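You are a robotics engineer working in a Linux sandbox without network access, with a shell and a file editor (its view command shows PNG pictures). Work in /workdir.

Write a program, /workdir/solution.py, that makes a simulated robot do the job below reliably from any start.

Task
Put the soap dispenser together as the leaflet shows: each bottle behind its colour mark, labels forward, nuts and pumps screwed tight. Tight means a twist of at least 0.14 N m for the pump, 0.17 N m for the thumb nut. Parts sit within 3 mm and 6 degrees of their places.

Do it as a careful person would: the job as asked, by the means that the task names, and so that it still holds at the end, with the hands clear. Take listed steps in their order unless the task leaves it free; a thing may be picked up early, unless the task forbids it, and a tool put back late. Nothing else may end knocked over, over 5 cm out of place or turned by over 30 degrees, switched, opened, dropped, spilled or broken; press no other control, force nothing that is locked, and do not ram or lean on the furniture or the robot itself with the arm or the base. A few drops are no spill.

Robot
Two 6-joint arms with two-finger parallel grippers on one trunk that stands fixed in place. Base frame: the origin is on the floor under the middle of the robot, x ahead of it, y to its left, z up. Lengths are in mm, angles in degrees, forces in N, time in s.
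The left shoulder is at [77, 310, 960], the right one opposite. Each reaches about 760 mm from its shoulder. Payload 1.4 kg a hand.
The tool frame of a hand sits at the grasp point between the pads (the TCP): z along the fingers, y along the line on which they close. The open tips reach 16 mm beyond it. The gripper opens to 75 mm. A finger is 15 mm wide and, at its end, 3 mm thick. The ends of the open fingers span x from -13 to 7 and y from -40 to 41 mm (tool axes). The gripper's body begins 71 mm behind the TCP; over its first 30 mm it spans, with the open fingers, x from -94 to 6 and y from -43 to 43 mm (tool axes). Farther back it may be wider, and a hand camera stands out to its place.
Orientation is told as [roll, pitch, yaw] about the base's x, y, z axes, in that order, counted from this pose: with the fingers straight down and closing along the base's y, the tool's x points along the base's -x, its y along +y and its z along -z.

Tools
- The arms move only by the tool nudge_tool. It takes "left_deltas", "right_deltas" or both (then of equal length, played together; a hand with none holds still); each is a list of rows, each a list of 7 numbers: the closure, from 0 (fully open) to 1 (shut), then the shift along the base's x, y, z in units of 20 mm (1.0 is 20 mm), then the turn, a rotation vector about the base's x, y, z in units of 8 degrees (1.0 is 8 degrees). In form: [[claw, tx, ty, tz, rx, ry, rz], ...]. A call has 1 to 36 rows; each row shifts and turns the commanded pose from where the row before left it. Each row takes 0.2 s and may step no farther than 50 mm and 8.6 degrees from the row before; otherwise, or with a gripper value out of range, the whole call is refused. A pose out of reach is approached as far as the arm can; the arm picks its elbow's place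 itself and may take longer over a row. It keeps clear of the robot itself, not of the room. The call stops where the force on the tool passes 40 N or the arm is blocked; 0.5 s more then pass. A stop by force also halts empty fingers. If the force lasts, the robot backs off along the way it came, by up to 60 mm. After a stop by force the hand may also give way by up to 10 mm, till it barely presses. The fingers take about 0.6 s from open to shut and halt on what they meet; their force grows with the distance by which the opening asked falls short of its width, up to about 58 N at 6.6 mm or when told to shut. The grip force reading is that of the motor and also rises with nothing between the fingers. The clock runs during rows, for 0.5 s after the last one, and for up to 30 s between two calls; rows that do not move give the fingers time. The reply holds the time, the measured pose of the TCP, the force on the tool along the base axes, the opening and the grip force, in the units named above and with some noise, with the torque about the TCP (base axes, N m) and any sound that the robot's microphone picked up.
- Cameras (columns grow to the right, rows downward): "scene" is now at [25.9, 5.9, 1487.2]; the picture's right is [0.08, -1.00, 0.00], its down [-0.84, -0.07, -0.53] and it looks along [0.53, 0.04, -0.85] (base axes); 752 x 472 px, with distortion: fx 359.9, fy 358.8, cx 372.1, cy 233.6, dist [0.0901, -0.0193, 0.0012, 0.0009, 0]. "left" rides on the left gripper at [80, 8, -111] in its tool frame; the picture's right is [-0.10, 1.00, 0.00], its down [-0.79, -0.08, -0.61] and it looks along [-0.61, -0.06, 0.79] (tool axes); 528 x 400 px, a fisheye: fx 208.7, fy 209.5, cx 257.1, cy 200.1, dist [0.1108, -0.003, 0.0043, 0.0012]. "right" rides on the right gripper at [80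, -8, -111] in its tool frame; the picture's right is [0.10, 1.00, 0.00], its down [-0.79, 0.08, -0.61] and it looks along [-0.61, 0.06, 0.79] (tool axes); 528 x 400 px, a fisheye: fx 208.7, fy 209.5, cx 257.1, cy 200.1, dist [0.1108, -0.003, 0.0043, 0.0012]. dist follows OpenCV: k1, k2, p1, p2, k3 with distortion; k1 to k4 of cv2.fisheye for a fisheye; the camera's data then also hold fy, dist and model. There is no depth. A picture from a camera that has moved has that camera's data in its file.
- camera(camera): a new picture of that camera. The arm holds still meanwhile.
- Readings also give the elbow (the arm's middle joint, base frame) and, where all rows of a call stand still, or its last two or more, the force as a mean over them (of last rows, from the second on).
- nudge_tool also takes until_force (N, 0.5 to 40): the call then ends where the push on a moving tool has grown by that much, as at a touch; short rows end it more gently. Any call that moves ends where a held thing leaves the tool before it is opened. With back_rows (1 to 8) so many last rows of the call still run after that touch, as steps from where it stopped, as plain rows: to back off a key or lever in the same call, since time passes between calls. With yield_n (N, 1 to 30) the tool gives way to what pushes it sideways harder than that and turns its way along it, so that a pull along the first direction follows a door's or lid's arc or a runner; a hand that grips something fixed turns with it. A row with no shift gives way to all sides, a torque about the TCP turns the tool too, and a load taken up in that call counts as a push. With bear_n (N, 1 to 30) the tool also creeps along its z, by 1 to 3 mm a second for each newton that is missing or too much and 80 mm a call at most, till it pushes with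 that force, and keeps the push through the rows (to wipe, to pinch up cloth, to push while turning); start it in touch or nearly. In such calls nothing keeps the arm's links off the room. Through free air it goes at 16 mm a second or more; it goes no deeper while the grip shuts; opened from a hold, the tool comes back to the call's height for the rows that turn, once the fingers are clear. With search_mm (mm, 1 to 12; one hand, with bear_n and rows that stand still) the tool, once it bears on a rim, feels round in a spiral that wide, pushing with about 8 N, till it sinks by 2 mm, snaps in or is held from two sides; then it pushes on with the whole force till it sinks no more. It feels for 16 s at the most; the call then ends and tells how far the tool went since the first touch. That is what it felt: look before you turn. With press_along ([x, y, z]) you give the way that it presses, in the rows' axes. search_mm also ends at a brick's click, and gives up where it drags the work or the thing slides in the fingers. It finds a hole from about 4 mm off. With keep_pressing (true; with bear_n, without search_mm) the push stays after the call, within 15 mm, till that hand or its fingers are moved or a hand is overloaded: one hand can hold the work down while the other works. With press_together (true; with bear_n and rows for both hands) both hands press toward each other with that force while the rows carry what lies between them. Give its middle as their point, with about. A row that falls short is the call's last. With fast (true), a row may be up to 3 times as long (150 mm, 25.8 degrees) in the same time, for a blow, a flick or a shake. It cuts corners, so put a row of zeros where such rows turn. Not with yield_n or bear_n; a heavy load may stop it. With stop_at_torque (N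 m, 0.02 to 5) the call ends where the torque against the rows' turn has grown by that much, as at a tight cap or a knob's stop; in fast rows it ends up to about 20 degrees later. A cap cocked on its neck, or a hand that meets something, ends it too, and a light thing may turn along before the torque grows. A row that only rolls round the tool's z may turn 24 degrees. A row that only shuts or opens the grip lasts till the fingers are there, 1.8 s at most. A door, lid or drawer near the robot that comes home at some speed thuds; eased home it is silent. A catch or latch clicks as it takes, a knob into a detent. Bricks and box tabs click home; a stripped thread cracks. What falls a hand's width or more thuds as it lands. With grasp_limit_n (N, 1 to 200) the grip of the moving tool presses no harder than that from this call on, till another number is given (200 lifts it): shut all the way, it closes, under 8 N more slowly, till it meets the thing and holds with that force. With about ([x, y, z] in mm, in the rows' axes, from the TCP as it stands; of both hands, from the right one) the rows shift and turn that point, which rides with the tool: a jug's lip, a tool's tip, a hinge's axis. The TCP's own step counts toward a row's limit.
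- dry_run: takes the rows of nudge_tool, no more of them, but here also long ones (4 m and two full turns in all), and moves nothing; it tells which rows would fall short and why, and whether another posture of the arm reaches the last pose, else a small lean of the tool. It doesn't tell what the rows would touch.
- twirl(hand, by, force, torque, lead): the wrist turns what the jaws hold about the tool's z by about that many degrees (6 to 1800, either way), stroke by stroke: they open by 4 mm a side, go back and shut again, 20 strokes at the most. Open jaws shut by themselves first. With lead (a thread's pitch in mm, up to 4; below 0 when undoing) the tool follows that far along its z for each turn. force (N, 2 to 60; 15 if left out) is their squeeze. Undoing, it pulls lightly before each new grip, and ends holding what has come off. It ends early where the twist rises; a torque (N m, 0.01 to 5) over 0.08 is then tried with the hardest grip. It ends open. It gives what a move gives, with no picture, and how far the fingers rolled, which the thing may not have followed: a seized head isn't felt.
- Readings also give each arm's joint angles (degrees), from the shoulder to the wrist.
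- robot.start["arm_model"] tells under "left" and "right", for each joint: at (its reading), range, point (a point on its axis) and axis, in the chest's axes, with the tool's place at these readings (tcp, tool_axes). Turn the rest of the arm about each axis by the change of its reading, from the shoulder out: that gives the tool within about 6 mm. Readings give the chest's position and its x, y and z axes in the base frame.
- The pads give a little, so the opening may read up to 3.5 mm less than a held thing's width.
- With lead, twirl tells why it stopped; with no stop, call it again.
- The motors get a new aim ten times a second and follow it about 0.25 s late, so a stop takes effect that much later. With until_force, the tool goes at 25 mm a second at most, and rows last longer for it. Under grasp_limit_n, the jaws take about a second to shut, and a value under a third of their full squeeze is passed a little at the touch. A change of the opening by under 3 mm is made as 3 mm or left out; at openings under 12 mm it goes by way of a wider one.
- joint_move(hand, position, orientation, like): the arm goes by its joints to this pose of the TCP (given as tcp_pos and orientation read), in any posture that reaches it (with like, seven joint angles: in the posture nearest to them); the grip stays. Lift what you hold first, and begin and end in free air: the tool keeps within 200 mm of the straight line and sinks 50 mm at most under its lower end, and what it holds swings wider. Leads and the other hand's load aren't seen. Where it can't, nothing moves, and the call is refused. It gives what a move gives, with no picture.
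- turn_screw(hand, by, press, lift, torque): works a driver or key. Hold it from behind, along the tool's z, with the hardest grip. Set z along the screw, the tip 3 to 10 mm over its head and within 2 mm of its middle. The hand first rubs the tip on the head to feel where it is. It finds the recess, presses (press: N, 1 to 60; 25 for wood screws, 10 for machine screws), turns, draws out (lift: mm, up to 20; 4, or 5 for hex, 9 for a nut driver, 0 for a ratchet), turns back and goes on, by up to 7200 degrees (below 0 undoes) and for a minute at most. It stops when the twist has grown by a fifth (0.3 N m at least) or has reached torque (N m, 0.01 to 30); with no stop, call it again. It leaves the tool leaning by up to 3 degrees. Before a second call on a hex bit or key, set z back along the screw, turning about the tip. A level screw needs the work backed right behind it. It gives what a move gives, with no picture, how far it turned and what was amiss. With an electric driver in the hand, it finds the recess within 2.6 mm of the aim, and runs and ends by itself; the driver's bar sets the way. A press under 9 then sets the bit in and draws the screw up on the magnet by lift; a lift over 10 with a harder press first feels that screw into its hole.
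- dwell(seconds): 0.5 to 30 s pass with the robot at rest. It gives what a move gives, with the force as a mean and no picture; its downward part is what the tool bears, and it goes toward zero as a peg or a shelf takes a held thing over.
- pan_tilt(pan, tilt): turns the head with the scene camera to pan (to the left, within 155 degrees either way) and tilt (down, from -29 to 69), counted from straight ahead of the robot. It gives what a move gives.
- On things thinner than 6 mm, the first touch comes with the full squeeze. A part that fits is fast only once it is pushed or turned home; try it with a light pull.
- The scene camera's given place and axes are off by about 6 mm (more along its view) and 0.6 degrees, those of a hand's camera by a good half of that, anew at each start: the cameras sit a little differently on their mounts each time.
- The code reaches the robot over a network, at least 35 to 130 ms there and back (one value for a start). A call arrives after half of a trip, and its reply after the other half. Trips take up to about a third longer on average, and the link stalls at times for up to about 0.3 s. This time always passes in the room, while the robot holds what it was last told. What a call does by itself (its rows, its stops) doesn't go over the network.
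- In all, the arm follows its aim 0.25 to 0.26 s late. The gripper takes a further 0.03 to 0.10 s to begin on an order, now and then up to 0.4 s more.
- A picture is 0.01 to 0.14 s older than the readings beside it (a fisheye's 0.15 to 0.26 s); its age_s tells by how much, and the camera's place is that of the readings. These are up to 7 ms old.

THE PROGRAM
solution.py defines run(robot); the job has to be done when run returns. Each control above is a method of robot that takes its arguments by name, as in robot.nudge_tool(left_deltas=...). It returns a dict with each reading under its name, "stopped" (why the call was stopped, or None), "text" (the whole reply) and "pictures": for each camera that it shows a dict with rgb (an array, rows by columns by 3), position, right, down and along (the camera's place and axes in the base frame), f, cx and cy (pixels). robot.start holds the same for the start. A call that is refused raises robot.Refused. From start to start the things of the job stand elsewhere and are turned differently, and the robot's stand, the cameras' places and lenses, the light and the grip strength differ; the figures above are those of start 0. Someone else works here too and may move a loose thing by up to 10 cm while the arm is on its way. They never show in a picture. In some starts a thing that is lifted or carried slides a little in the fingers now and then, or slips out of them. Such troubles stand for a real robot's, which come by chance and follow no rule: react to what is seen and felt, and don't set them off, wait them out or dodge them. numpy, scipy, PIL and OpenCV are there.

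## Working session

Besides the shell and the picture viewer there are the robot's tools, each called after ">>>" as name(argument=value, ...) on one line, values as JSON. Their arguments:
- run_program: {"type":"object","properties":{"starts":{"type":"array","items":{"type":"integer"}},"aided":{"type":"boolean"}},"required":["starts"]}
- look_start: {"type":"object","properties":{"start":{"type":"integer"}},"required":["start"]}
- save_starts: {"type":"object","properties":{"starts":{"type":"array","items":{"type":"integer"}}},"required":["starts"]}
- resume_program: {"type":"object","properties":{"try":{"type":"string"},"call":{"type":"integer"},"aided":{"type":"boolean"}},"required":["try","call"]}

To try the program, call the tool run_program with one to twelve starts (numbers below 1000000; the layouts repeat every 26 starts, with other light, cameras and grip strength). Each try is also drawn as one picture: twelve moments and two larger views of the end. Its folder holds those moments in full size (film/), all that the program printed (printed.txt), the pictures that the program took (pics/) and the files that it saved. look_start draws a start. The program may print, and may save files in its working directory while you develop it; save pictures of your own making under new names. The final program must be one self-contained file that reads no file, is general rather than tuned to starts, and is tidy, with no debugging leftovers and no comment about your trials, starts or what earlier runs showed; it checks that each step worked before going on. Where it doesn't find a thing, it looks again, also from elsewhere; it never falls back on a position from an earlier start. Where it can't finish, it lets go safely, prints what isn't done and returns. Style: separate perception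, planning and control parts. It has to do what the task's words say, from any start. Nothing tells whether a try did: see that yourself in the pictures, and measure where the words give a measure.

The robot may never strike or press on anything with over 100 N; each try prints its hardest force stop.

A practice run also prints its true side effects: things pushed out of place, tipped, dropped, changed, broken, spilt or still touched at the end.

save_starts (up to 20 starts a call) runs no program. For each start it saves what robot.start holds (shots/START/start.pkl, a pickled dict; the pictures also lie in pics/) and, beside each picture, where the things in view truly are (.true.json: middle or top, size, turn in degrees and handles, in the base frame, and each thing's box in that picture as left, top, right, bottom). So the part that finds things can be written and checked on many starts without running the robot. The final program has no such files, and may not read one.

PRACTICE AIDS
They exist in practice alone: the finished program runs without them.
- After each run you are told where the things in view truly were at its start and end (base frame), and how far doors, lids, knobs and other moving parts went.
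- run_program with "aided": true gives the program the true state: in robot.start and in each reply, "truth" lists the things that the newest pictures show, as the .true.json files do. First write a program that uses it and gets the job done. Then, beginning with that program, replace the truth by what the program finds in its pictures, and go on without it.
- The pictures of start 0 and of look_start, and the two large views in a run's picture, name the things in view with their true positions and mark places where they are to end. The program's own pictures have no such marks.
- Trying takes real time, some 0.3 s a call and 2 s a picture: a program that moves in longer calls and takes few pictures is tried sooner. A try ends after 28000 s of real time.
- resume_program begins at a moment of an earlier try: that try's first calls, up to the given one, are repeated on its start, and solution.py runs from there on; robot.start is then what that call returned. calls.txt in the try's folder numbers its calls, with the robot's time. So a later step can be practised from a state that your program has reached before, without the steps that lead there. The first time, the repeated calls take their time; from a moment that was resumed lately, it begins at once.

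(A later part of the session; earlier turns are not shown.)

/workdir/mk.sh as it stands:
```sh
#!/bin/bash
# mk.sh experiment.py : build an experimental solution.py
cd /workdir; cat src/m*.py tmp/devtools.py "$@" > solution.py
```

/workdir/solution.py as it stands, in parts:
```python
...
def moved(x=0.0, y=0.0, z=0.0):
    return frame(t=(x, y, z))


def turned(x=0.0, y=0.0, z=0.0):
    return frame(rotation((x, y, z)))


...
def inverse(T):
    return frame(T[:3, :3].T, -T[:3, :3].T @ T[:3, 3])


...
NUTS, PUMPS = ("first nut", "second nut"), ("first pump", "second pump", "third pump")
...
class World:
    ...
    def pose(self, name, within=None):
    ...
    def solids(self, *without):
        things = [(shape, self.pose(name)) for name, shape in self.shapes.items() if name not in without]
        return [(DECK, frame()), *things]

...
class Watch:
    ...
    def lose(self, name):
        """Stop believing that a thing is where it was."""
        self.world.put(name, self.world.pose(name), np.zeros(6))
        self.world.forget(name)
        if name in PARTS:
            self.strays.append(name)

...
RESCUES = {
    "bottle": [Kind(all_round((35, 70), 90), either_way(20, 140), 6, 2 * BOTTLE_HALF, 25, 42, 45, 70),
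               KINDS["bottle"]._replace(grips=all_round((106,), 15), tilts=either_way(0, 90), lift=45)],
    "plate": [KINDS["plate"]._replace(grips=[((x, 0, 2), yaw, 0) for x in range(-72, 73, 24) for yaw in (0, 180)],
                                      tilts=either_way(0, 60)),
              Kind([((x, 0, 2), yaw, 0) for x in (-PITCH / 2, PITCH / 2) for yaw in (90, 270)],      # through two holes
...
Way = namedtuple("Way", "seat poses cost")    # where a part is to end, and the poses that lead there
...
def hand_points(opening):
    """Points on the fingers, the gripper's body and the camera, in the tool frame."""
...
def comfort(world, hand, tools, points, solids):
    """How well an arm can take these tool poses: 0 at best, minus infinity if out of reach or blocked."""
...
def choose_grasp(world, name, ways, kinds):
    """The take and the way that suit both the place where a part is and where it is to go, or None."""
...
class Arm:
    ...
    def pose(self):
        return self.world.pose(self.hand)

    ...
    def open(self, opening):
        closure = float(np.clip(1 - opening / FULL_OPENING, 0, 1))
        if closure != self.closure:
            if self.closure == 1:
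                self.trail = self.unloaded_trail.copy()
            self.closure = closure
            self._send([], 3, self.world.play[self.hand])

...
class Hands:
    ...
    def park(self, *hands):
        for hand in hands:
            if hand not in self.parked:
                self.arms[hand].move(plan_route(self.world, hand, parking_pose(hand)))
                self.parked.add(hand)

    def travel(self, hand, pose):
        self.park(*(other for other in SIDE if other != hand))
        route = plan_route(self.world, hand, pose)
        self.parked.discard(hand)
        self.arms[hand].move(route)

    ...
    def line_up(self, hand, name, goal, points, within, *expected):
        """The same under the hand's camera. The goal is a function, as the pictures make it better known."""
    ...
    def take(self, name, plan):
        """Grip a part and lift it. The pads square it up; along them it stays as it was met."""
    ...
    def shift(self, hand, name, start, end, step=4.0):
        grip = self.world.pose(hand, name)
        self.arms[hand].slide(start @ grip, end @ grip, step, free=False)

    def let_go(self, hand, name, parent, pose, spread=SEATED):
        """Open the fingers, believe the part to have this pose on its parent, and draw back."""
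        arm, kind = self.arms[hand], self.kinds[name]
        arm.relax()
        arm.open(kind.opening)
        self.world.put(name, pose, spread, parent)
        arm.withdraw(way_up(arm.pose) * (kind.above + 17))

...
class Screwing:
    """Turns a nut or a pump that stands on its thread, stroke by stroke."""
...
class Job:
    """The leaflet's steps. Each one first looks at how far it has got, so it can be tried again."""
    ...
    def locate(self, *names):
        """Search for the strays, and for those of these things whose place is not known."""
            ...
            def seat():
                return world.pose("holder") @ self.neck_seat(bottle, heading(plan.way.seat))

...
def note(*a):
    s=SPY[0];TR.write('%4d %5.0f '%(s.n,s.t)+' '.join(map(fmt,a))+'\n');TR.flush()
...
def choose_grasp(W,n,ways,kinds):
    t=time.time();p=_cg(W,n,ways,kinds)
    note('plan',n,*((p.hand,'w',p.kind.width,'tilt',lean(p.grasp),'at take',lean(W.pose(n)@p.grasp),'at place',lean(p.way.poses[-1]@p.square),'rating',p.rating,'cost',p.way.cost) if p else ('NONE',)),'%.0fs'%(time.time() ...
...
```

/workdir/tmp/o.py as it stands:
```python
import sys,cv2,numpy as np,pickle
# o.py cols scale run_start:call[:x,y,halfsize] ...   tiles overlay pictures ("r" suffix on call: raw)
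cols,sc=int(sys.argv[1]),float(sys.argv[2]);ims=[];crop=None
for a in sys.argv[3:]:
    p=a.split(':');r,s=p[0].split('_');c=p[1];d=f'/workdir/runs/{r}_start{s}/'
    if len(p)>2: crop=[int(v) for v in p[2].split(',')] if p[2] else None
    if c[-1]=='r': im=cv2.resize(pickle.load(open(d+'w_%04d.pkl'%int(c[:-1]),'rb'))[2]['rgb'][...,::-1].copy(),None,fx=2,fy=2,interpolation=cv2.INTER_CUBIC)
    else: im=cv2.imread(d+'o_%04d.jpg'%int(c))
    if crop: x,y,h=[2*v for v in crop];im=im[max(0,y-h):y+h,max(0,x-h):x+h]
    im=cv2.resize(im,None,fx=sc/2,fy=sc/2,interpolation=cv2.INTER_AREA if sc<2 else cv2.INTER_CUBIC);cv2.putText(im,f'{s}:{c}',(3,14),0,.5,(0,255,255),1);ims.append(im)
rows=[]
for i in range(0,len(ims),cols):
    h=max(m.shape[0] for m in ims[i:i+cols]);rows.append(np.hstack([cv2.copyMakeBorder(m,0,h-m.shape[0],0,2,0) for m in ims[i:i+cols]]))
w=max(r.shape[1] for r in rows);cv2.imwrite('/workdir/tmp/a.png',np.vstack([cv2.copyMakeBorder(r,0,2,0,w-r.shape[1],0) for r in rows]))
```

```bash
cd /workdir; cat > tmp/e24.py <<'E'
# practice only: put each nut against the rack before fitting it
Screwing.point=lambda s,g:None
Screwing.tighten=lambda s:None
def to_rack(J,name):
    W=J.world;r=np.random.default_rng(int(SPY[0].t*10));J.locate(name)
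    for _ in range(20):
        T=W.pose('pump board')@moved(r.uniform(-75,95),80,9)
        ways=[Way(T@turned(z=y),[moved(z=40)@W.pose('pump board')@moved(0,-18)@inverse(W.pose('pump board'))@T@turned(z=y),T@turned(z=y)],0) for y in range(0,360,10)]
        p=choose_grasp(W,name,ways,RESCUES['nut'][1:],6,[])
        if p and comfort(W,p.hand,[p.way.seat@p.square],hand_points(36),W.solids(name),6)>-99: break
    H=J.hands;H.take(name,p);H.travel(p.hand,p.way.poses[0]@W.pose(p.hand,name));H.line_up(p.hand,name,lambda:p.way.poses[0],np.zeros((1,3)),1.5)
    H.shift(p.hand,name,p.way.poses[0],moved(z=-1)@p.way.seat);H.let_go(p.hand,name,None,p.way.seat);H.park('left','right');J.watch.lose(name);J.locate(name)
    note('AT RACK',W.pose(name,'pump board')[:3,3])
_steps=Job.steps
def steps(J):
    s=_steps(J)
    return s[:6]+[('rack',lambda n:to_rack(J,n),NUTS[0]),s[6],('rack',lambda n:to_rack(J,n),NUTS[1]),s[7]]
Job.steps=steps
TRIES=4
E
./mk.sh tmp/e24.py; python3 -c "import ast;ast.parse(open('/workdir/solution.py').read())"
```

```text
(no output)
```

>>> run_program(starts=[26,29,36,39,43,47], aided=true)

```text
start 26: the program ran to its end; ended at 733 s after 275 calls; force stops 0; side effects: none; picture: runs/039_start26/film.png
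truly, at the start (base frame, mm): dispenser holder middle [467.0, 77.0, 798.0], turned -64.0 degrees; shampoo refill bottle middle [546.0, 324.0, 806.0], turned -30.0 degrees; conditioner refill bottle middle [487.0, 420.0, 806.0], turned -119.0 degrees; body wash refill bottle middle [456.0, 303.0, 806.0], turned -143.0 degrees; lock plate middle [414.0, -154.0, 763.0], turned 6.0 degrees; drip pan middle [357.0, 403.0, 757.0], turned -83.0 degrees; pump middle [558.0, -134.0, 813.0], turned -84.0 degrees; pump middle [565.0, -204.0, 813.0], turned -84.0 degrees; pump middle [572.0, -274.0, 813.0], turned -84.0 degrees; thumb nut middle [373.0, -269.0, 756.0], turned -166.0 degrees; thumb nut middle [473.0, -277.0, 756.0], turned -61.0 degrees; note block middle [308.0, 585.0, 780.0], turned -86.0 degrees; bottle board middle [449.0, 390.0, 744.0], turned -83.0 degrees; steel cup middle [308.0, 680.0, 777.0], turned -90.0 degrees; green caddy middle [485.0, 630.0, 772.0], turned -90.0 degrees; pump board middle [456.0, -215.0, 780.0], turned -84.0 degrees
truly, at the end (base frame, mm): dispenser holder middle [365.0, 77.0, 798.0], turned -75.0 degrees; shampoo refill bottle middle [371.0, 137.0, 809.0], turned -75.0 degrees; conditioner refill bottle middle [387.0, 83.0, 809.0], turned -75.0 degrees; body wash refill bottle middle [401.0, 28.0, 809.0], turned -75.0 degrees; lock plate middle [386.0, 82.0, 845.0], turned 105.0 degrees; drip pan middle [353.0, 389.0, 757.0], turned -80.0 degrees; pump middle [558.0, -134.0, 813.0], turned -84.0 degrees; pump middle [565.0, -204.0, 813.0], turned -84.0 degrees; pump middle [572.0, -274.0, 813.0], turned -84.0 degrees; thumb nut middle [310.0, 233.0, 752.0], turned -82.0 degrees; thumb nut middle [473.0, -277.0, 756.0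], turned -61.0 degrees; note block middle [308.0, 585.0, 780.0], turned -86.0 degrees; steel cup middle [308.0, 680.0, 777.0], turned -90.0 degrees; green caddy middle [485.0, 630.0, 772.0], turned -90.0 degrees; bottle board middle [445.0, 380.0, 744.0], turned -80.0 degrees
Could not screw the first nut on: the first nut is not where it was.
Could not screw the first nut on: a finger met something on its way down to the first nut.
Could not screw the first nut on: a finger met something on its way down to the first nut.
Could not screw the first nut on: a finger met something on its way down to the first nut.
Not done: screw the first nut on; rack; screw the second nut on

start 29: the program ran to its end; ended at 666 s after 260 calls; force stops 0; side effects: none; picture: runs/039_start29/film.png
truly, at the start (base frame, mm): dispenser holder middle [370.0, 115.0, 798.0], turned 10.0 degrees; shampoo refill bottle middle [492.0, 391.0, 806.0], turned -98.0 degrees; conditioner refill bottle middle [463.0, 507.0, 806.0], turned -98.0 degrees; body wash refill bottle middle [388.0, 406.0, 806.0], turned -98.0 degrees; lock plate middle [375.0, -52.0, 763.0], turned -6.0 degrees; drip pan middle [302.0, 558.0, 757.0], turned -25.0 degrees; pump middle [520.0, -62.0, 813.0], turned -96.0 degrees; pump middle [513.0, -131.0, 813.0], turned -96.0 degrees; pump middle [506.0, -201.0, 813.0], turned -96.0 degrees; thumb nut middle [319.0, -176.0, 756.0], turned 133.0 degrees; thumb nut middle [431.0, -182.0, 756.0], turned -138.0 degrees; bottle board middle [396.0, 461.0, 744.0], turned -98.0 degrees; note block middle [258.0, 685.0, 780.0], turned -86.0 degrees; steel cup middle [258.0, 780.0, 777.0], turned -90.0 degrees; green caddy middle [435.0, 730.0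, 772.0], turned -90.0 degrees; pump board middle [404.0, -120.0, 780.0], turned -96.0 degrees
truly, at the end (base frame, mm): dispenser holder middle [336.0, 97.0, 798.0], turned 11.0 degrees; shampoo refill bottle middle [277.0, 109.0, 809.0], turned 10.0 degrees; conditioner refill bottle middle [332.0, 119.0, 809.0], turned 11.0 degrees; body wash refill bottle middle [386.0, 129.0, 809.0], turned 11.0 degrees; lock plate middle [332.0, 118.0, 845.0], turned 11.0 degrees; drip pan middle [302.0, 558.0, 757.0], turned -25.0 degrees; pump middle [520.0, -62.0, 813.0], turned -96.0 degrees; pump middle [513.0, -130.0, 813.0], turned -102.0 degrees; pump middle [506.0, -201.0, 813.0], turned -96.0 degrees; thumb nut middle [226.0, 99.0, 860.0], turned -21.0 degrees; thumb nut middle [438.0, 139.0, 860.0], turned -117.0 degrees; leaflet middle [696.0, 216.0, 873.0], turned -92.0 degrees; pump board middle [404.0, -120.0, 780.0], turned -96.0 degrees; bottle board middle [396.0, 461.0, 744.0], turned -98.0 degrees
The dispenser is put together.

start 36: the program ran to its end; ended at 978 s after 399 calls; force stops 0; side effects: none; picture: runs/039_start36/film.png
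truly, at the start (base frame, mm): dispenser holder middle [424.0, 174.0, 798.0], turned 28.0 degrees; shampoo refill bottle middle [553.0, 381.0, 806.0], turned -92.0 degrees; conditioner refill bottle middle [511.0, 492.0, 806.0], turned -92.0 degrees; body wash refill bottle middle [448.0, 384.0, 806.0], turned -92.0 degrees; lock plate middle [395.0, -109.0, 763.0], turned 6.0 degrees; drip pan middle [358.0, 536.0, 757.0], turned 166.0 degrees; pump middle [539.0, -90.0, 813.0], turned -84.0 degrees; pump middle [546.0, -159.0, 813.0], turned -84.0 degrees; pump middle [553.0, -229.0, 813.0], turned -84.0 degrees; thumb nut middle [379.0, -219.0, 756.0], turned 140.0 degrees; thumb nut middle [471.0, -224.0, 756.0], turned -15.0 degrees; note block middle [308.0, 635.0, 780.0], turned -86.0 degrees; bottle board middle [450.0, 439.0, 744.0], turned -92.0 degrees; steel cup middle [308.0, 730.0, 777.0], turned -90.0 degrees; green caddy middle [485.0, 680.0, 772.0], turned -90.0 degrees; pump board middle [437.0, -170.0, 780.0], turned -84.0 degrees
truly, at the end (base frame, mm): dispenser holder middle [381.0, 73.0, 798.0], turned 4.0 degrees; shampoo refill bottle middle [323.0, 90.0, 809.0], turned 5.0 degrees; conditioner refill bottle middle [379.0, 94.0, 809.0], turned 5.0 degrees; body wash refill bottle middle [436.0, 99.0, 809.0], turned 5.0 degrees; lock plate middle [380.0, 94.0, 845.0], turned 4.0 degrees; drip pan middle [358.0, 536.0, 757.0], turned 166.0 degrees; pump middle [539.0, -90.0, 813.0], turned -84.0 degrees; pump middle [546.0, -159.0, 813.0], turned -84.0 degrees; pump middle [553.0, -229.0, 813.0], turned -84.0 degrees; thumb nut middle [487.0, 102.0, 860.0], turned 50.0 degrees; thumb nut middle [272.0, 87.0, 860.0], turned 158.0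 degrees; leaflet middle [780.0, 192.0, 873.0], turned -83.0 degrees; pump board middle [437.0, -170.0, 780.0], turned -84.0 degrees; bottle board middle [450.0, 439.0, 744.0], turned -92.0 degrees
Could not screw the first nut on: the first nut is not where it was.
Could not screw the second nut on: the second nut is not where it was.
The dispenser is put together.

start 39: the program ran to its end; ended at 844 s after 331 calls; force stops 0; side effects: none; picture: runs/039_start39/film.png
truly, at the start (base frame, mm): dispenser holder middle [343.0, 135.0, 798.0], turned -28.0 degrees; shampoo refill bottle middle [484.0, 363.0, 806.0], turned -144.0 degrees; conditioner refill bottle middle [449.0, 453.0, 806.0], turned -89.0 degrees; body wash refill bottle middle [391.0, 342.0, 806.0], turned -89.0 degrees; lock plate middle [364.0, -80.0, 763.0], turned 2.0 degrees; drip pan middle [320.0, 417.0, 757.0], turned -85.0 degrees; pump middle [509.0, -70.0, 813.0], turned -88.0 degrees; pump middle [511.0, -140.0, 813.0], turned -88.0 degrees; pump middle [514.0, -210.0, 813.0], turned -88.0 degrees; thumb nut middle [336.0, -174.0, 756.0], turned 60.0 degrees; thumb nut middle [383.0, -189.0, 756.0], turned -88.0 degrees; pump board middle [402.0, -143.0, 780.0], turned -88.0 degrees; bottle board middle [390.0, 397.0, 744.0], turned -89.0 degrees; note block middle [258.0, 585.0, 780.0], turned -86.0 degrees
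truly, at the end (base frame, mm): dispenser holder middle [347.0, 87.0, 798.0], turned -22.0 degrees; shampoo refill bottle middle [303.0, 129.0, 809.0], turned -22.0 degrees; conditioner refill bottle middle [355.0, 107.0, 809.0], turned -22.0 degrees; body wash refill bottle middle [407.0, 86.0, 809.0], turned -22.0 degrees; lock plate middle [354.0, 108.0, 845.0], turned -23.0 degrees; drip pan middle [320.0, 417.0, 757.0], turned -85.0 degrees; pump middle [509.0, -70.0, 813.0], turned -88.0 degrees; pump middle [511.0, -140.0, 813.0], turned -88.0 degrees; pump middle [514.0, -210.0, 813.0], turned -88.0 degrees; thumb nut middle [256.0, 149.0, 860.0], turned -169.0 degrees; thumb nut middle [478.0, 56.0, 747.0], turned 123.0 degrees; note block middle [258.0, 585.0, 780.0], turned -86.0 degrees; steel cup middle [258.0, 680.0, 777.0], turned -90.0 degrees; green caddy middle [435.0, 630.0, 772.0], turned -90.0 degrees; bottle board middle [390.0, 397.0, 744.0], turned -89.0 degrees
Could not screw the second nut on: the second nut is not where it was.
Could not screw the second nut on: no hand can get at the second nut.
Could not screw the second nut on: no hand can get at the second nut.
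Could not screw the second nut on: no hand can get at the second nut.
Not done: screw the second nut on

start 43: the program ran to its end; ended at 690 s after 279 calls; force stops 0; side effects: none; picture: runs/039_start43/film.png
truly, at the start (base frame, mm): dispenser holder middle [485.0, 92.0, 798.0], turned -41.0 degrees; shampoo refill bottle middle [526.0, 293.0, 806.0], turned 116.0 degrees; conditioner refill bottle middle [497.0, 414.0, 806.0], turned -95.0 degrees; body wash refill bottle middle [428.0, 310.0, 806.0], turned -95.0 degrees; lock plate middle [420.0, -138.0, 763.0], turned 0.0 degrees; drip pan middle [344.0, 386.0, 757.0], turned 73.0 degrees; pump middle [566.0, -133.0, 813.0], turned -90.0 degrees; pump middle [566.0, -203.0, 813.0], turned -90.0 degrees; pump middle [566.0, -273.0, 813.0], turned -90.0 degrees; thumb nut middle [349.0, -255.0, 756.0], turned 32.0 degrees; thumb nut middle [421.0, -238.0, 756.0], turned -42.0 degrees; note block middle [308.0, 585.0, 780.0], turned -86.0 degrees; bottle board middle [433.0, 364.0, 744.0], turned -95.0 degrees; steel cup middle [308.0, 680.0, 777.0], turned -90.0 degrees; green caddy middle [485.0, 630.0, 772.0], turned -90.0 degrees; pump board middle [456.0, -203.0, 780.0], turned -90.0 degrees
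truly, at the end (base frame, mm): dispenser holder middle [370.0, 83.0, 798.0], turned -71.0 degrees; shampoo refill bottle middle [373.0, 144.0, 809.0], turned -71.0 degrees; conditioner refill bottle middle [392.0, 91.0, 809.0], turned -71.0 degrees; body wash refill bottle middle [410.0, 38.0, 809.0], turned -72.0 degrees; lock plate middle [391.0, 90.0, 845.0], turned 109.0 degrees; drip pan middle [344.0, 386.0, 757.0], turned 73.0 degrees; pump middle [566.0, -133.0, 813.0], turned -90.0 degrees; pump middle [566.0, -203.0, 813.0], turned -90.0 degrees; pump middle [566.0, -273.0, 813.0], turned -90.0 degrees; thumb nut middle [427.0, -11.0, 860.0], turned 163.0 degrees; thumb nut middle [356.0, 193.0, 860.0], turned -63.0 degrees; pump board middle [456.0, -203.0, 780.0], turned -90.0 degrees; note block middle [308.0, 585.0, 780.0], turned -86.0 degrees; steel cup middle [308.0, 680.0, 777.0], turned -90.0 degrees; green caddy middle [485.0, 630.0, 772.0], turned -90.0 degrees; bottle board middle [433.0, 364.0, 744.0], turned -95.0 degrees
Could not rack: the first nut is not where it was.
The dispenser is put together.

start 47: the program ran to its end; ended at 924 s after 371 calls; force stops 0; side effects: none; picture: runs/039_start47/film.png
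truly, at the start (base frame, mm): dispenser holder middle [351.0, 127.0, 798.0], turned -22.0 degrees; shampoo refill bottle middle [435.0, 312.0, 806.0], turned -88.0 degrees; conditioner refill bottle middle [386.0, 420.0, 806.0], turned -88.0 degrees; body wash refill bottle middle [331.0, 308.0, 806.0], turned -88.0 degrees; lock plate middle [322.0, -110.0, 763.0], turned -3.0 degrees; drip pan middle [260.0, 436.0, 757.0], turned 39.0 degrees; pump middle [468.0, -114.0, 813.0], turned -93.0 degrees; pump middle [464.0, -184.0, 813.0], turned -93.0 degrees; pump middle [459.0, -254.0, 813.0], turned -93.0 degrees; thumb nut middle [252.0, -216.0, 756.0], turned -93.0 degrees; thumb nut middle [373.0, -240.0, 756.0], turned -106.0 degrees; bottle board middle [328.0, 363.0, 744.0], turned -88.0 degrees; pump board middle [354.0, -177.0, 780.0], turned -93.0 degrees; leaflet middle [669.0, 104.0, 873.0], turned -89.0 degrees
truly, at the end (base frame, mm): dispenser holder middle [344.0, 103.0, 798.0], turned -23.0 degrees; shampoo refill bottle middle [300.0, 145.0, 809.0], turned -22.0 degrees; conditioner refill bottle middle [352.0, 124.0, 809.0], turned -23.0 degrees; body wash refill bottle middle [403.0, 102.0, 809.0], turned -23.0 degrees; lock plate middle [353.0, 123.0, 845.0], turned -23.0 degrees; drip pan middle [260.0, 436.0, 757.0], turned 39.0 degrees; pump middle [469.0, -113.0, 813.0], turned -99.0 degrees; pump middle [464.0, -184.0, 813.0], turned -93.0 degrees; pump middle [459.0, -254.0, 813.0], turned -93.0 degrees; thumb nut middle [252.0, 165.0, 860.0], turned 100.0 degrees; thumb nut middle [452.0, 82.0, 860.0], turned -114.0 degrees; leaflet middle [669.0, 104.0, 873.0], turned -89.0 degrees; bottle board middle [328.0, 363.0, 744.0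], turned -88.0 degrees; pump board middle [354.0, -177.0, 780.0], turned -93.0 degrees
Could not screw the second nut on: the right hand could not be lined up.
The dispenser is put together.
```

```bash
cd /workdir; for s in 26 29 36 39 43 47; do echo "--- $s"; awk '/== rack/{p=1} p' runs/039_start$s/trace.txt | grep "TROUBLE\|AT RACK\|stray \| plan \|== done scr\|STOP\|opening" | grep -v "find_stray\|NONE" | sed -E 's/ +/ /g; s/(first|second) nut//; s/\| holder.*//; s/w 24.0//' | cut -c1-110; done
```

```text
--- 26
 145 334 plan  right  tilt 44.0 at take 44.0 at place 44.0 rating -6.6 cost 0 2s
 145 334 plan  right  tilt 44.0 at take 44.0 at place 44.0 rating -6.6 cost 0 2s
 145 334 plan  right  tilt 44.0 at take 44.0 at place 44.0 rating -6.6 cost 0 1s
 155 359 opening 23.7
 176 410 stray  True None T(385.8 79.9 16 y-16 t0) err(-1.2 0.5 0.5 y-0 l0)
 176 410 AT RACK [68. 79.7 9. ]
 176 410 plan  right  tilt 44.0 at take 44.0 at place 44.0 rating -14.08 cost 0.0 2s
 183 440 opening 23.9
 214 505 TROUBLE in see the  is not where it was
 227 545 stray  True None T(-170.0 -12.4 12 y-9 t90) err(-0.0 1.4 0.2 y0 l90)
 227 545 plan  left  tilt 90.0 at take 18.27 at place 0.0 rating -22.92 cost 64.6 1s
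 234 581 TROUBLE in grip a finger met something on its way down to the 
 245 611 stray  True None T(-170.0 -12.4 12 y-9 t90) err(0.5 1.1 0.2 y-0 l90)
 245 611 plan  left  tilt 90.0 at take 30.0 at place 30.0 rating -54.07 cost 65.75 1s
 253 651 TROUBLE in grip a finger met something on its way down to the 
 264 681 stray  True None T(-170.0 -12.4 12 y-9 t90) err(0.0 1.7 0.2 y0 l90)
 264 681 plan  left  tilt 90.0 at take 30.0 at place 30.0 rating -62.63 cost 65.74 1s
 273 723 TROUBLE in grip a finger met something on its way down to the 
--- 29
 136 323 plan  left  tilt 48.0 at take 48.0 at place 48.0 rating -8.7 cost 0 1s
 143 342 opening 22.3
 165 401 stray  True None T(86.5 -288.8 16 y-139 t0) err(2.0 1.4 0.5 y-0 l0)
 165 401 AT RACK [41.9 76.6 9. ]
 165 401 plan  right  tilt 44.0 at take 44.0 at place 44.0 rating -15.58 cost 0.0 2s
 172 434 opening 22.3
 197 486 == done screw the  on T(-107.6 23.0 120 y-32 t0) err(-0.5 -0.9 -5.5 y-0 l0) 
 197 486 plan  left  tilt 44.0 at take 44.0 at place 44.0 rating -6.6 cost 0 2s
 208 522 opening 23.8
 230 582 stray  True None T(100.5 -242.6 16 y-67 t0) err(1.2 0.5 0.5 y-0 l0)
 230 582 AT RACK [-5.6 77.4 9. ]
 230 582 plan  left  tilt 44.0 at take 44.0 at place 44.0 rating -11.74 cost 0.0 1s
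 238 623 opening 24.1
 260 666 == done screw the  on T(108.1 21.8 120 y-128 t0) err(-0.3 0.3 -5.5 y-0 l0) 
--- 36
 148 334 plan  right  tilt 44.0 at take 44.0 at place 44.0 rating -6.6 cost 0 2s
 148 334 plan  right  tilt 44.0 at take 44.0 at place 44.0 rating -6.6 cost 0 2s
 155 352 opening 23.5
 177 410 stray  True None T(118.8 -236.9 16 y36 t0) err(-2.4 0.2 0.5 y-0 l0)
 177 410 AT RACK [-7. 79. 9.]
 177 410 plan  right  tilt 44.0 at take 44.0 at place 44.0 rating -13.68 cost 0.0 2s
 186 444 opening 23.5
 249 584 TROUBLE in see the  is not where it was
 262 621 stray  True holder T(-114.1 31.0 116 y101 t24) err(-0.0 1.2 1.0 y-0 l26)
 262 621 plan  left  tilt 20.0 at take 6.38 at place 20.0 rating -7.6 cost 0.0 1s
 269 654 opening 23.1
 287 688 == done screw the  on T(-107.8 21.6 120 y154 t0) err(-0.5 1.4 -5.5 y-0 l0) 
 287 688 plan  right  tilt 44.0 at take 44.0 at place 44.0 rating -6.6 cost 0 1s
 296 716 opening 22.1
 317 771 stray  True None T(122.8 -322.4 16 y-156 t0) err(-2.5 0.9 0.5 y0 l0)
 317 771 AT RACK [78.3 81.1 9. ]
 317 771 plan  right  tilt 44.0 at take 44.0 at place 44.0 rating -17.01 cost 0.0 1s
 329 810 opening 22.1
 354 861 TROUBLE in see the  is not where it was
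 367 904 stray  True None T(279.8 -40.6 7 y82 t0) err(-0.3 -0.4 0.5 y-0 l0)
 367 904 plan  left  tilt 44.0 at take 44.0 at place 44.0 rating -18.89 cost 0.0 1s
 379 944 opening 23.1
 399 978 == done screw the  on T(107.8 21.5 120 y46 t0) err(0.3 0.4 -5.5 y0 l0) 
--- 39
 205 468 plan  left  tilt 48.0 at take 48.0 at place 48.0 rating -8.7 cost 0 2s
 212 484 opening 23.0
 233 545 stray  True None T(214.7 -157.7 16 y137 t0) err(-2.9 -2.1 0.5 y0 l0)
 233 545 AT RACK [ 0.3 80.4 9. ]
 233 545 plan  right  tilt 48.0 at take 48.0 at place 48.0 rating -11.68 cost 0.0 4s
 240 577 opening 22.1
 258 614 == done screw the  on T(-107.6 23.4 120 y-147 t0) err(-0.1 -1.2 -5.5 y-0 l0) 
 258 614 plan  right  tilt 44.0 at take 44.0 at place 44.0 rating -6.6 cost 0 4s
 258 614 plan  right  tilt 48.0 at take 48.0 at place 48.0 rating -9.27 cost 0 5s
 264 635 opening 22.4
 285 689 stray  True None T(233.0 -205.7 16 y-55 t0) err(1.9 3.2 0.5 y0 l0)
 285 689 AT RACK [50. 82.3 9. ]
 285 689 plan  left  tilt 52.0 at take 52.0 at place 52.0 rating -16.1 cost 0.0 1s
 294 732 opening 22.1
 315 770 TROUBLE in see the  is not where it was
 327 807 stray  True None T(133.1 20.3 7 y145 t0) err(-0.9 0.1 0.5 y0 l0)
 327 807 TROUBLE in rearrange no hand can get at the 
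 330 838 TROUBLE in rearrange no hand can get at the 
 331 838 TROUBLE in rearrange no hand can get at the 
--- 43
 147 332 plan  right  tilt 44.0 at take 44.0 at place 44.0 rating -6.6 cost 0 2s
 155 351 TROUBLE in see the  is not where it was
 167 388 stray  True None T(223.1 -49.3 16 y29 t0) err(0.5 1.2 0.5 y0 l0)
 167 388 plan  right  tilt 44.0 at take 44.0 at place 44.0 rating -6.6 cost 0 2s
 175 425 opening 22.3
 197 480 stray  True None T(390.3 40.1 16 y-41 t0) err(-0.8 0.6 0.5 y-0 l0)
 197 480 AT RACK [69.9 78.6 9. ]
 197 480 plan  right  tilt 44.0 at take 44.0 at place 44.0 rating -11.15 cost 0.0 2s
 204 510 opening 22.1
 226 552 == done screw the  on T(-108.6 22.6 120 y8 t0) err(0.5 -0.6 -5.5 y-0 l0) 
 226 552 plan  right  tilt 44.0 at take 44.0 at place 44.0 rating -8.24 cost 0 2s
 226 552 plan  right  tilt 44.0 at take 44.0 at place 44.0 rating -8.24 cost 0 2s
 226 552 plan  right  tilt 44.0 at take 44.0 at place 44.0 rating -8.24 cost 0 2s
 233 573 opening 23.2
 254 628 stray  True None T(314.7 66.2 16 y174 t0) err(-0.4 -0.9 0.5 y-0 l0)
 254 628 AT RACK [-9.7 78. 9. ]
 254 628 plan  right  tilt 48.0 at take 48.0 at place 48.0 rating -13.37 cost 0.0 2s
 261 656 opening 22.3
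 279 690 == done screw the  on T(107.4 23.3 120 y-126 t0) err(0.4 -1.3 -5.5 y-0 l0) 
--- 47
 153 350 plan  left  tilt 44.0 at take 44.0 at place 44.0 rating -6.6 cost 0 1s
 153 350 plan  left  tilt 48.0 at take 48.0 at place 48.0 rating -8.7 cost 0 1s
 153 350 plan  left  tilt 48.0 at take 48.0 at place 48.0 rating -8.7 cost 0 1s
 153 350 plan  left  tilt 44.0 at take 44.0 at place 44.0 rating -6.6 cost 0 1s
 153 350 plan  left  tilt 44.0 at take 44.0 at place 44.0 rating -6.6 cost 0 1s
 153 350 plan  left  tilt 48.0 at take 48.0 at place 48.0 rating -8.7 cost 0 1s
 160 372 opening 22.0
 185 444 stray  True None T(174.2 -174.8 16 y52 t0) err(-1.9 -2.3 0.5 y-0 l0)
 185 444 AT RACK [-55.3 78.5 9. ]
 185 444 plan  right  tilt 48.0 at take 48.0 at place 48.0 rating -14.3 cost 0.0 2s
 192 476 opening 22.0
 218 530 == done screw the  on T(-108.9 21.1 120 y123 t0) err(1.1 1.1 -5.5 y0 l0) 
 218 530 plan  left  tilt 48.0 at take 48.0 at place 48.0 rating -8.7 cost 0 3s
 227 563 opening 22.0
 249 626 stray  True None T(183.1 -203.6 16 y-14 t0) err(-2.2 -1.1 0.5 y0 l0)
 249 626 AT RACK [-26.3 76.7 9. ]
 249 626 plan  right  tilt 48.0 at take 48.0 at place 48.0 rating -13.85 cost 0.0 2s
 256 655 opening 22.0
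 325 819 TROUBLE in line_up the right hand could not be lined up
 339 854 plan  left  tilt 44.0 at take 44.69 at place 44.0 rating -13.14 cost 0.0 1s
 346 876 opening 22.0
 371 924 == done screw the  on T(107.6 22.9 120 y-91 t0) err(0.5 -0.8 -5.5 y-0 l0) 
```

```bash
cd /workdir; f(){ awk -v a=$2 -v b=$3 '$1>=a && $1<=b' runs/039_start$1/trace.txt | grep -v "see [lrs]\|settle\|JOINTM" | sed -E 's/ +/ /g; s/(first|second) nut//' | cut -c1-140; echo; }; f 26 188 214; f 39 298 315; f 26 227 234; python3 tmp/o.py 3 1.2 039_26:232:260,150,130 039_26:251 039_26:271 039_39:315 039_39:325 039_39:327
```

```text
 189 452  on right T(-107.8 22.7 143 y89 t2) err(0.3 -0.1 -0.2 y-0 l3) grip [ 7.7 0. 21.5 0.2 -135.6 0.3] 
 189 452 feed right 
 189 452 line_up right  0.7 first nut holder
 195 466  on right T(-107.5 23.6 128 y89 t1) err(-0.8 -0.4 -0.4 y-0 l0) grip [ 7.7 0.1 21.7 0.2 -134.9 0.2] 
 200 477  on right T(-107.8 22.7 127 y89 t0) err(-0.2 -0.2 0.2 y-0 l0) grip [ 7.4 0. 22. 0.2 -135. 0.1] 
 201 480 slide miss [ 2.7 1. 10.1] [ 0.6 -0.3 -0.4] F [0.7 0.4 4.9]
 202 480  on right T(-108.3 24.9 125 y89 t1) err(-0.5 -0.2 -0.7 y-0 l1) grip [ 7.6 0.1 21.7 0.1 -133.8 0.1] 
 204 485  on right T(-112.8 27.1 125 y90 t3) err(-0.8 -0.3 0.0 y-0 l4) grip [ 7. 0.2 21.8 0.3 -135.8 0.5] 
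 206 491  on right T(-113.8 27.4 125 y90 t2) err(-1.2 -0.5 -0.6 y-0 l3) grip [ 7. 0.3 22.2 0.4 -135.4 0.6] 
 208 496  on right T(-115.5 28.9 121 y90 t3) err(-0.5 -0.2 -0.3 y-0 l6) grip [ 8.3 0.2 19.7 -0.2 -126.2 0.3] 
 208 496 leave_on_thread right  -1 60.0
 209 500 let_go right  holder
 211 503 SOUND ['heard: thud']
 214 505  on holder T(-170.0 -12.4 12 y-9 t90) err(62.0 34.4 108.0 y-0 l0) 
 214 505 TROUBLE in see the  is not where it was
 214 505 clear

 298 736  on left T(211.5 -211.1 50 y-58 t1) err(1.5 2.3 1.3 y-0 l3) grip [ 13.6 -0.1 19.5 -155.3 -13.5 80.3] 
 298 736 bring left 
 298 736 travel left
 300 742  on left T(106.1 20.2 136 y-89 t1) err(-3.6 2.3 -0.1 y-0 l6) grip [ 15.2 0.1 18. -151.7 -13.1 86.1] 
 300 742 feed left 
 300 742 line_up left  0.7 second nut holder
 304 751  on left T(111.9 19.3 129 y-89 t7) err(-3.6 2.6 0.4 y-0 l3) grip [ 14.6 0.2 17.3 -153.8 -13. 82.1] 
 306 755  on left T(111.5 20.3 127 y-89 t3) err(-4.7 2.6 0.3 y-0 l0) grip [ 15.1 0.2 16.5 -153.7 -13. 82.3] 
 308 758  on left T(111.9 19.3 126 y-88 t3) err(-4.6 2.7 1.0 y-0 l0) grip [ 15.4 0.2 16. -153.6 -12.9 82.3] 
 309 762 slide miss [ 3.8 -1.6 8.3] [-0.7 -1.4 0.1] F [0.1 0.8 3.9]
 310 762  on left T(117.3 19.3 121 y-88 t4) err(-4.9 2.6 0.9 y0 l1) grip [ 15.6 0.3 15.8 -153.5 -12.8 82.4] 
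 310 762 leave_on_thread left  -1 60.0
 311 765 let_go left  holder
 313 768 SOUND ['heard: thud']
 315 770  on holder T(133.1 20.3 7 y145 t0) err(-25.1 1.7 113.0 y0 l0) 
 315 770 TROUBLE in see the  is not where it was
 315 770 clear

 227 545 find_stray  4 rating 0.55 23s
 227 545 stray  True None T(-170.0 -12.4 12 y-9 t90) err(-0.0 1.4 0.2 y0 l90)
 227 545 plan  NONE 1s
 227 545 plan  left w 24.0 tilt 90.0 at take 18.27 at place 0.0 rating -22.92 cost 64.6 1s
 227 545 take 
 227 545 grip 
 228 568 travel left
 230 574  on None T(-170.0 -12.4 12 y-9 t90) err(0.2 1.4 -0.3 y0 l90) 
 230 574 line_up left left 1.8 
 232 577  on None T(-170.0 -12.4 12 y-9 t90) err(0.3 1.5 -0.5 y-0 l90) 
 234 581 slide miss [-1.3 4.4 10.9] [-0. 0.4 0.8] F [-2.4 5.5 15.9]
 234 581 TROUBLE in grip a finger met something on its way down to the 
 234 581 clear
```

```bash
cd /workdir; ls runs/039_start26/o_02[2-7]* | tr '\n' ' '; python3 tmp/o.py 3 2 039_26:232:260,150,130 039_26:232r 039_39:327:260,200,200
```

```text
runs/039_start26/o_0223.jpg runs/039_start26/o_0225.jpg runs/039_start26/o_0227.jpg runs/039_start26/o_0230.jpg runs/039_start26/o_0232.jpg runs/039_start26/o_0237.jpg runs/039_start26/o_0238.jpg runs/039_start26/o_0241.jpg runs/039_start26/o_0243.jpg runs/039_start26/o_0245.jpg runs/039_start26/o_0248.jpg runs/039_start26/o_0251.jpg runs/039_start26/o_0256.jpg runs/039_start26/o_0257.jpg runs/039_start26/o_0260.jpg runs/039_start26/o_0262.jpg runs/039_start26/o_0264.jpg runs/039_start26/o_0267.jpg runs/039_start26/o_0269.jpg runs/039_start26/o_0271.jpg 
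```

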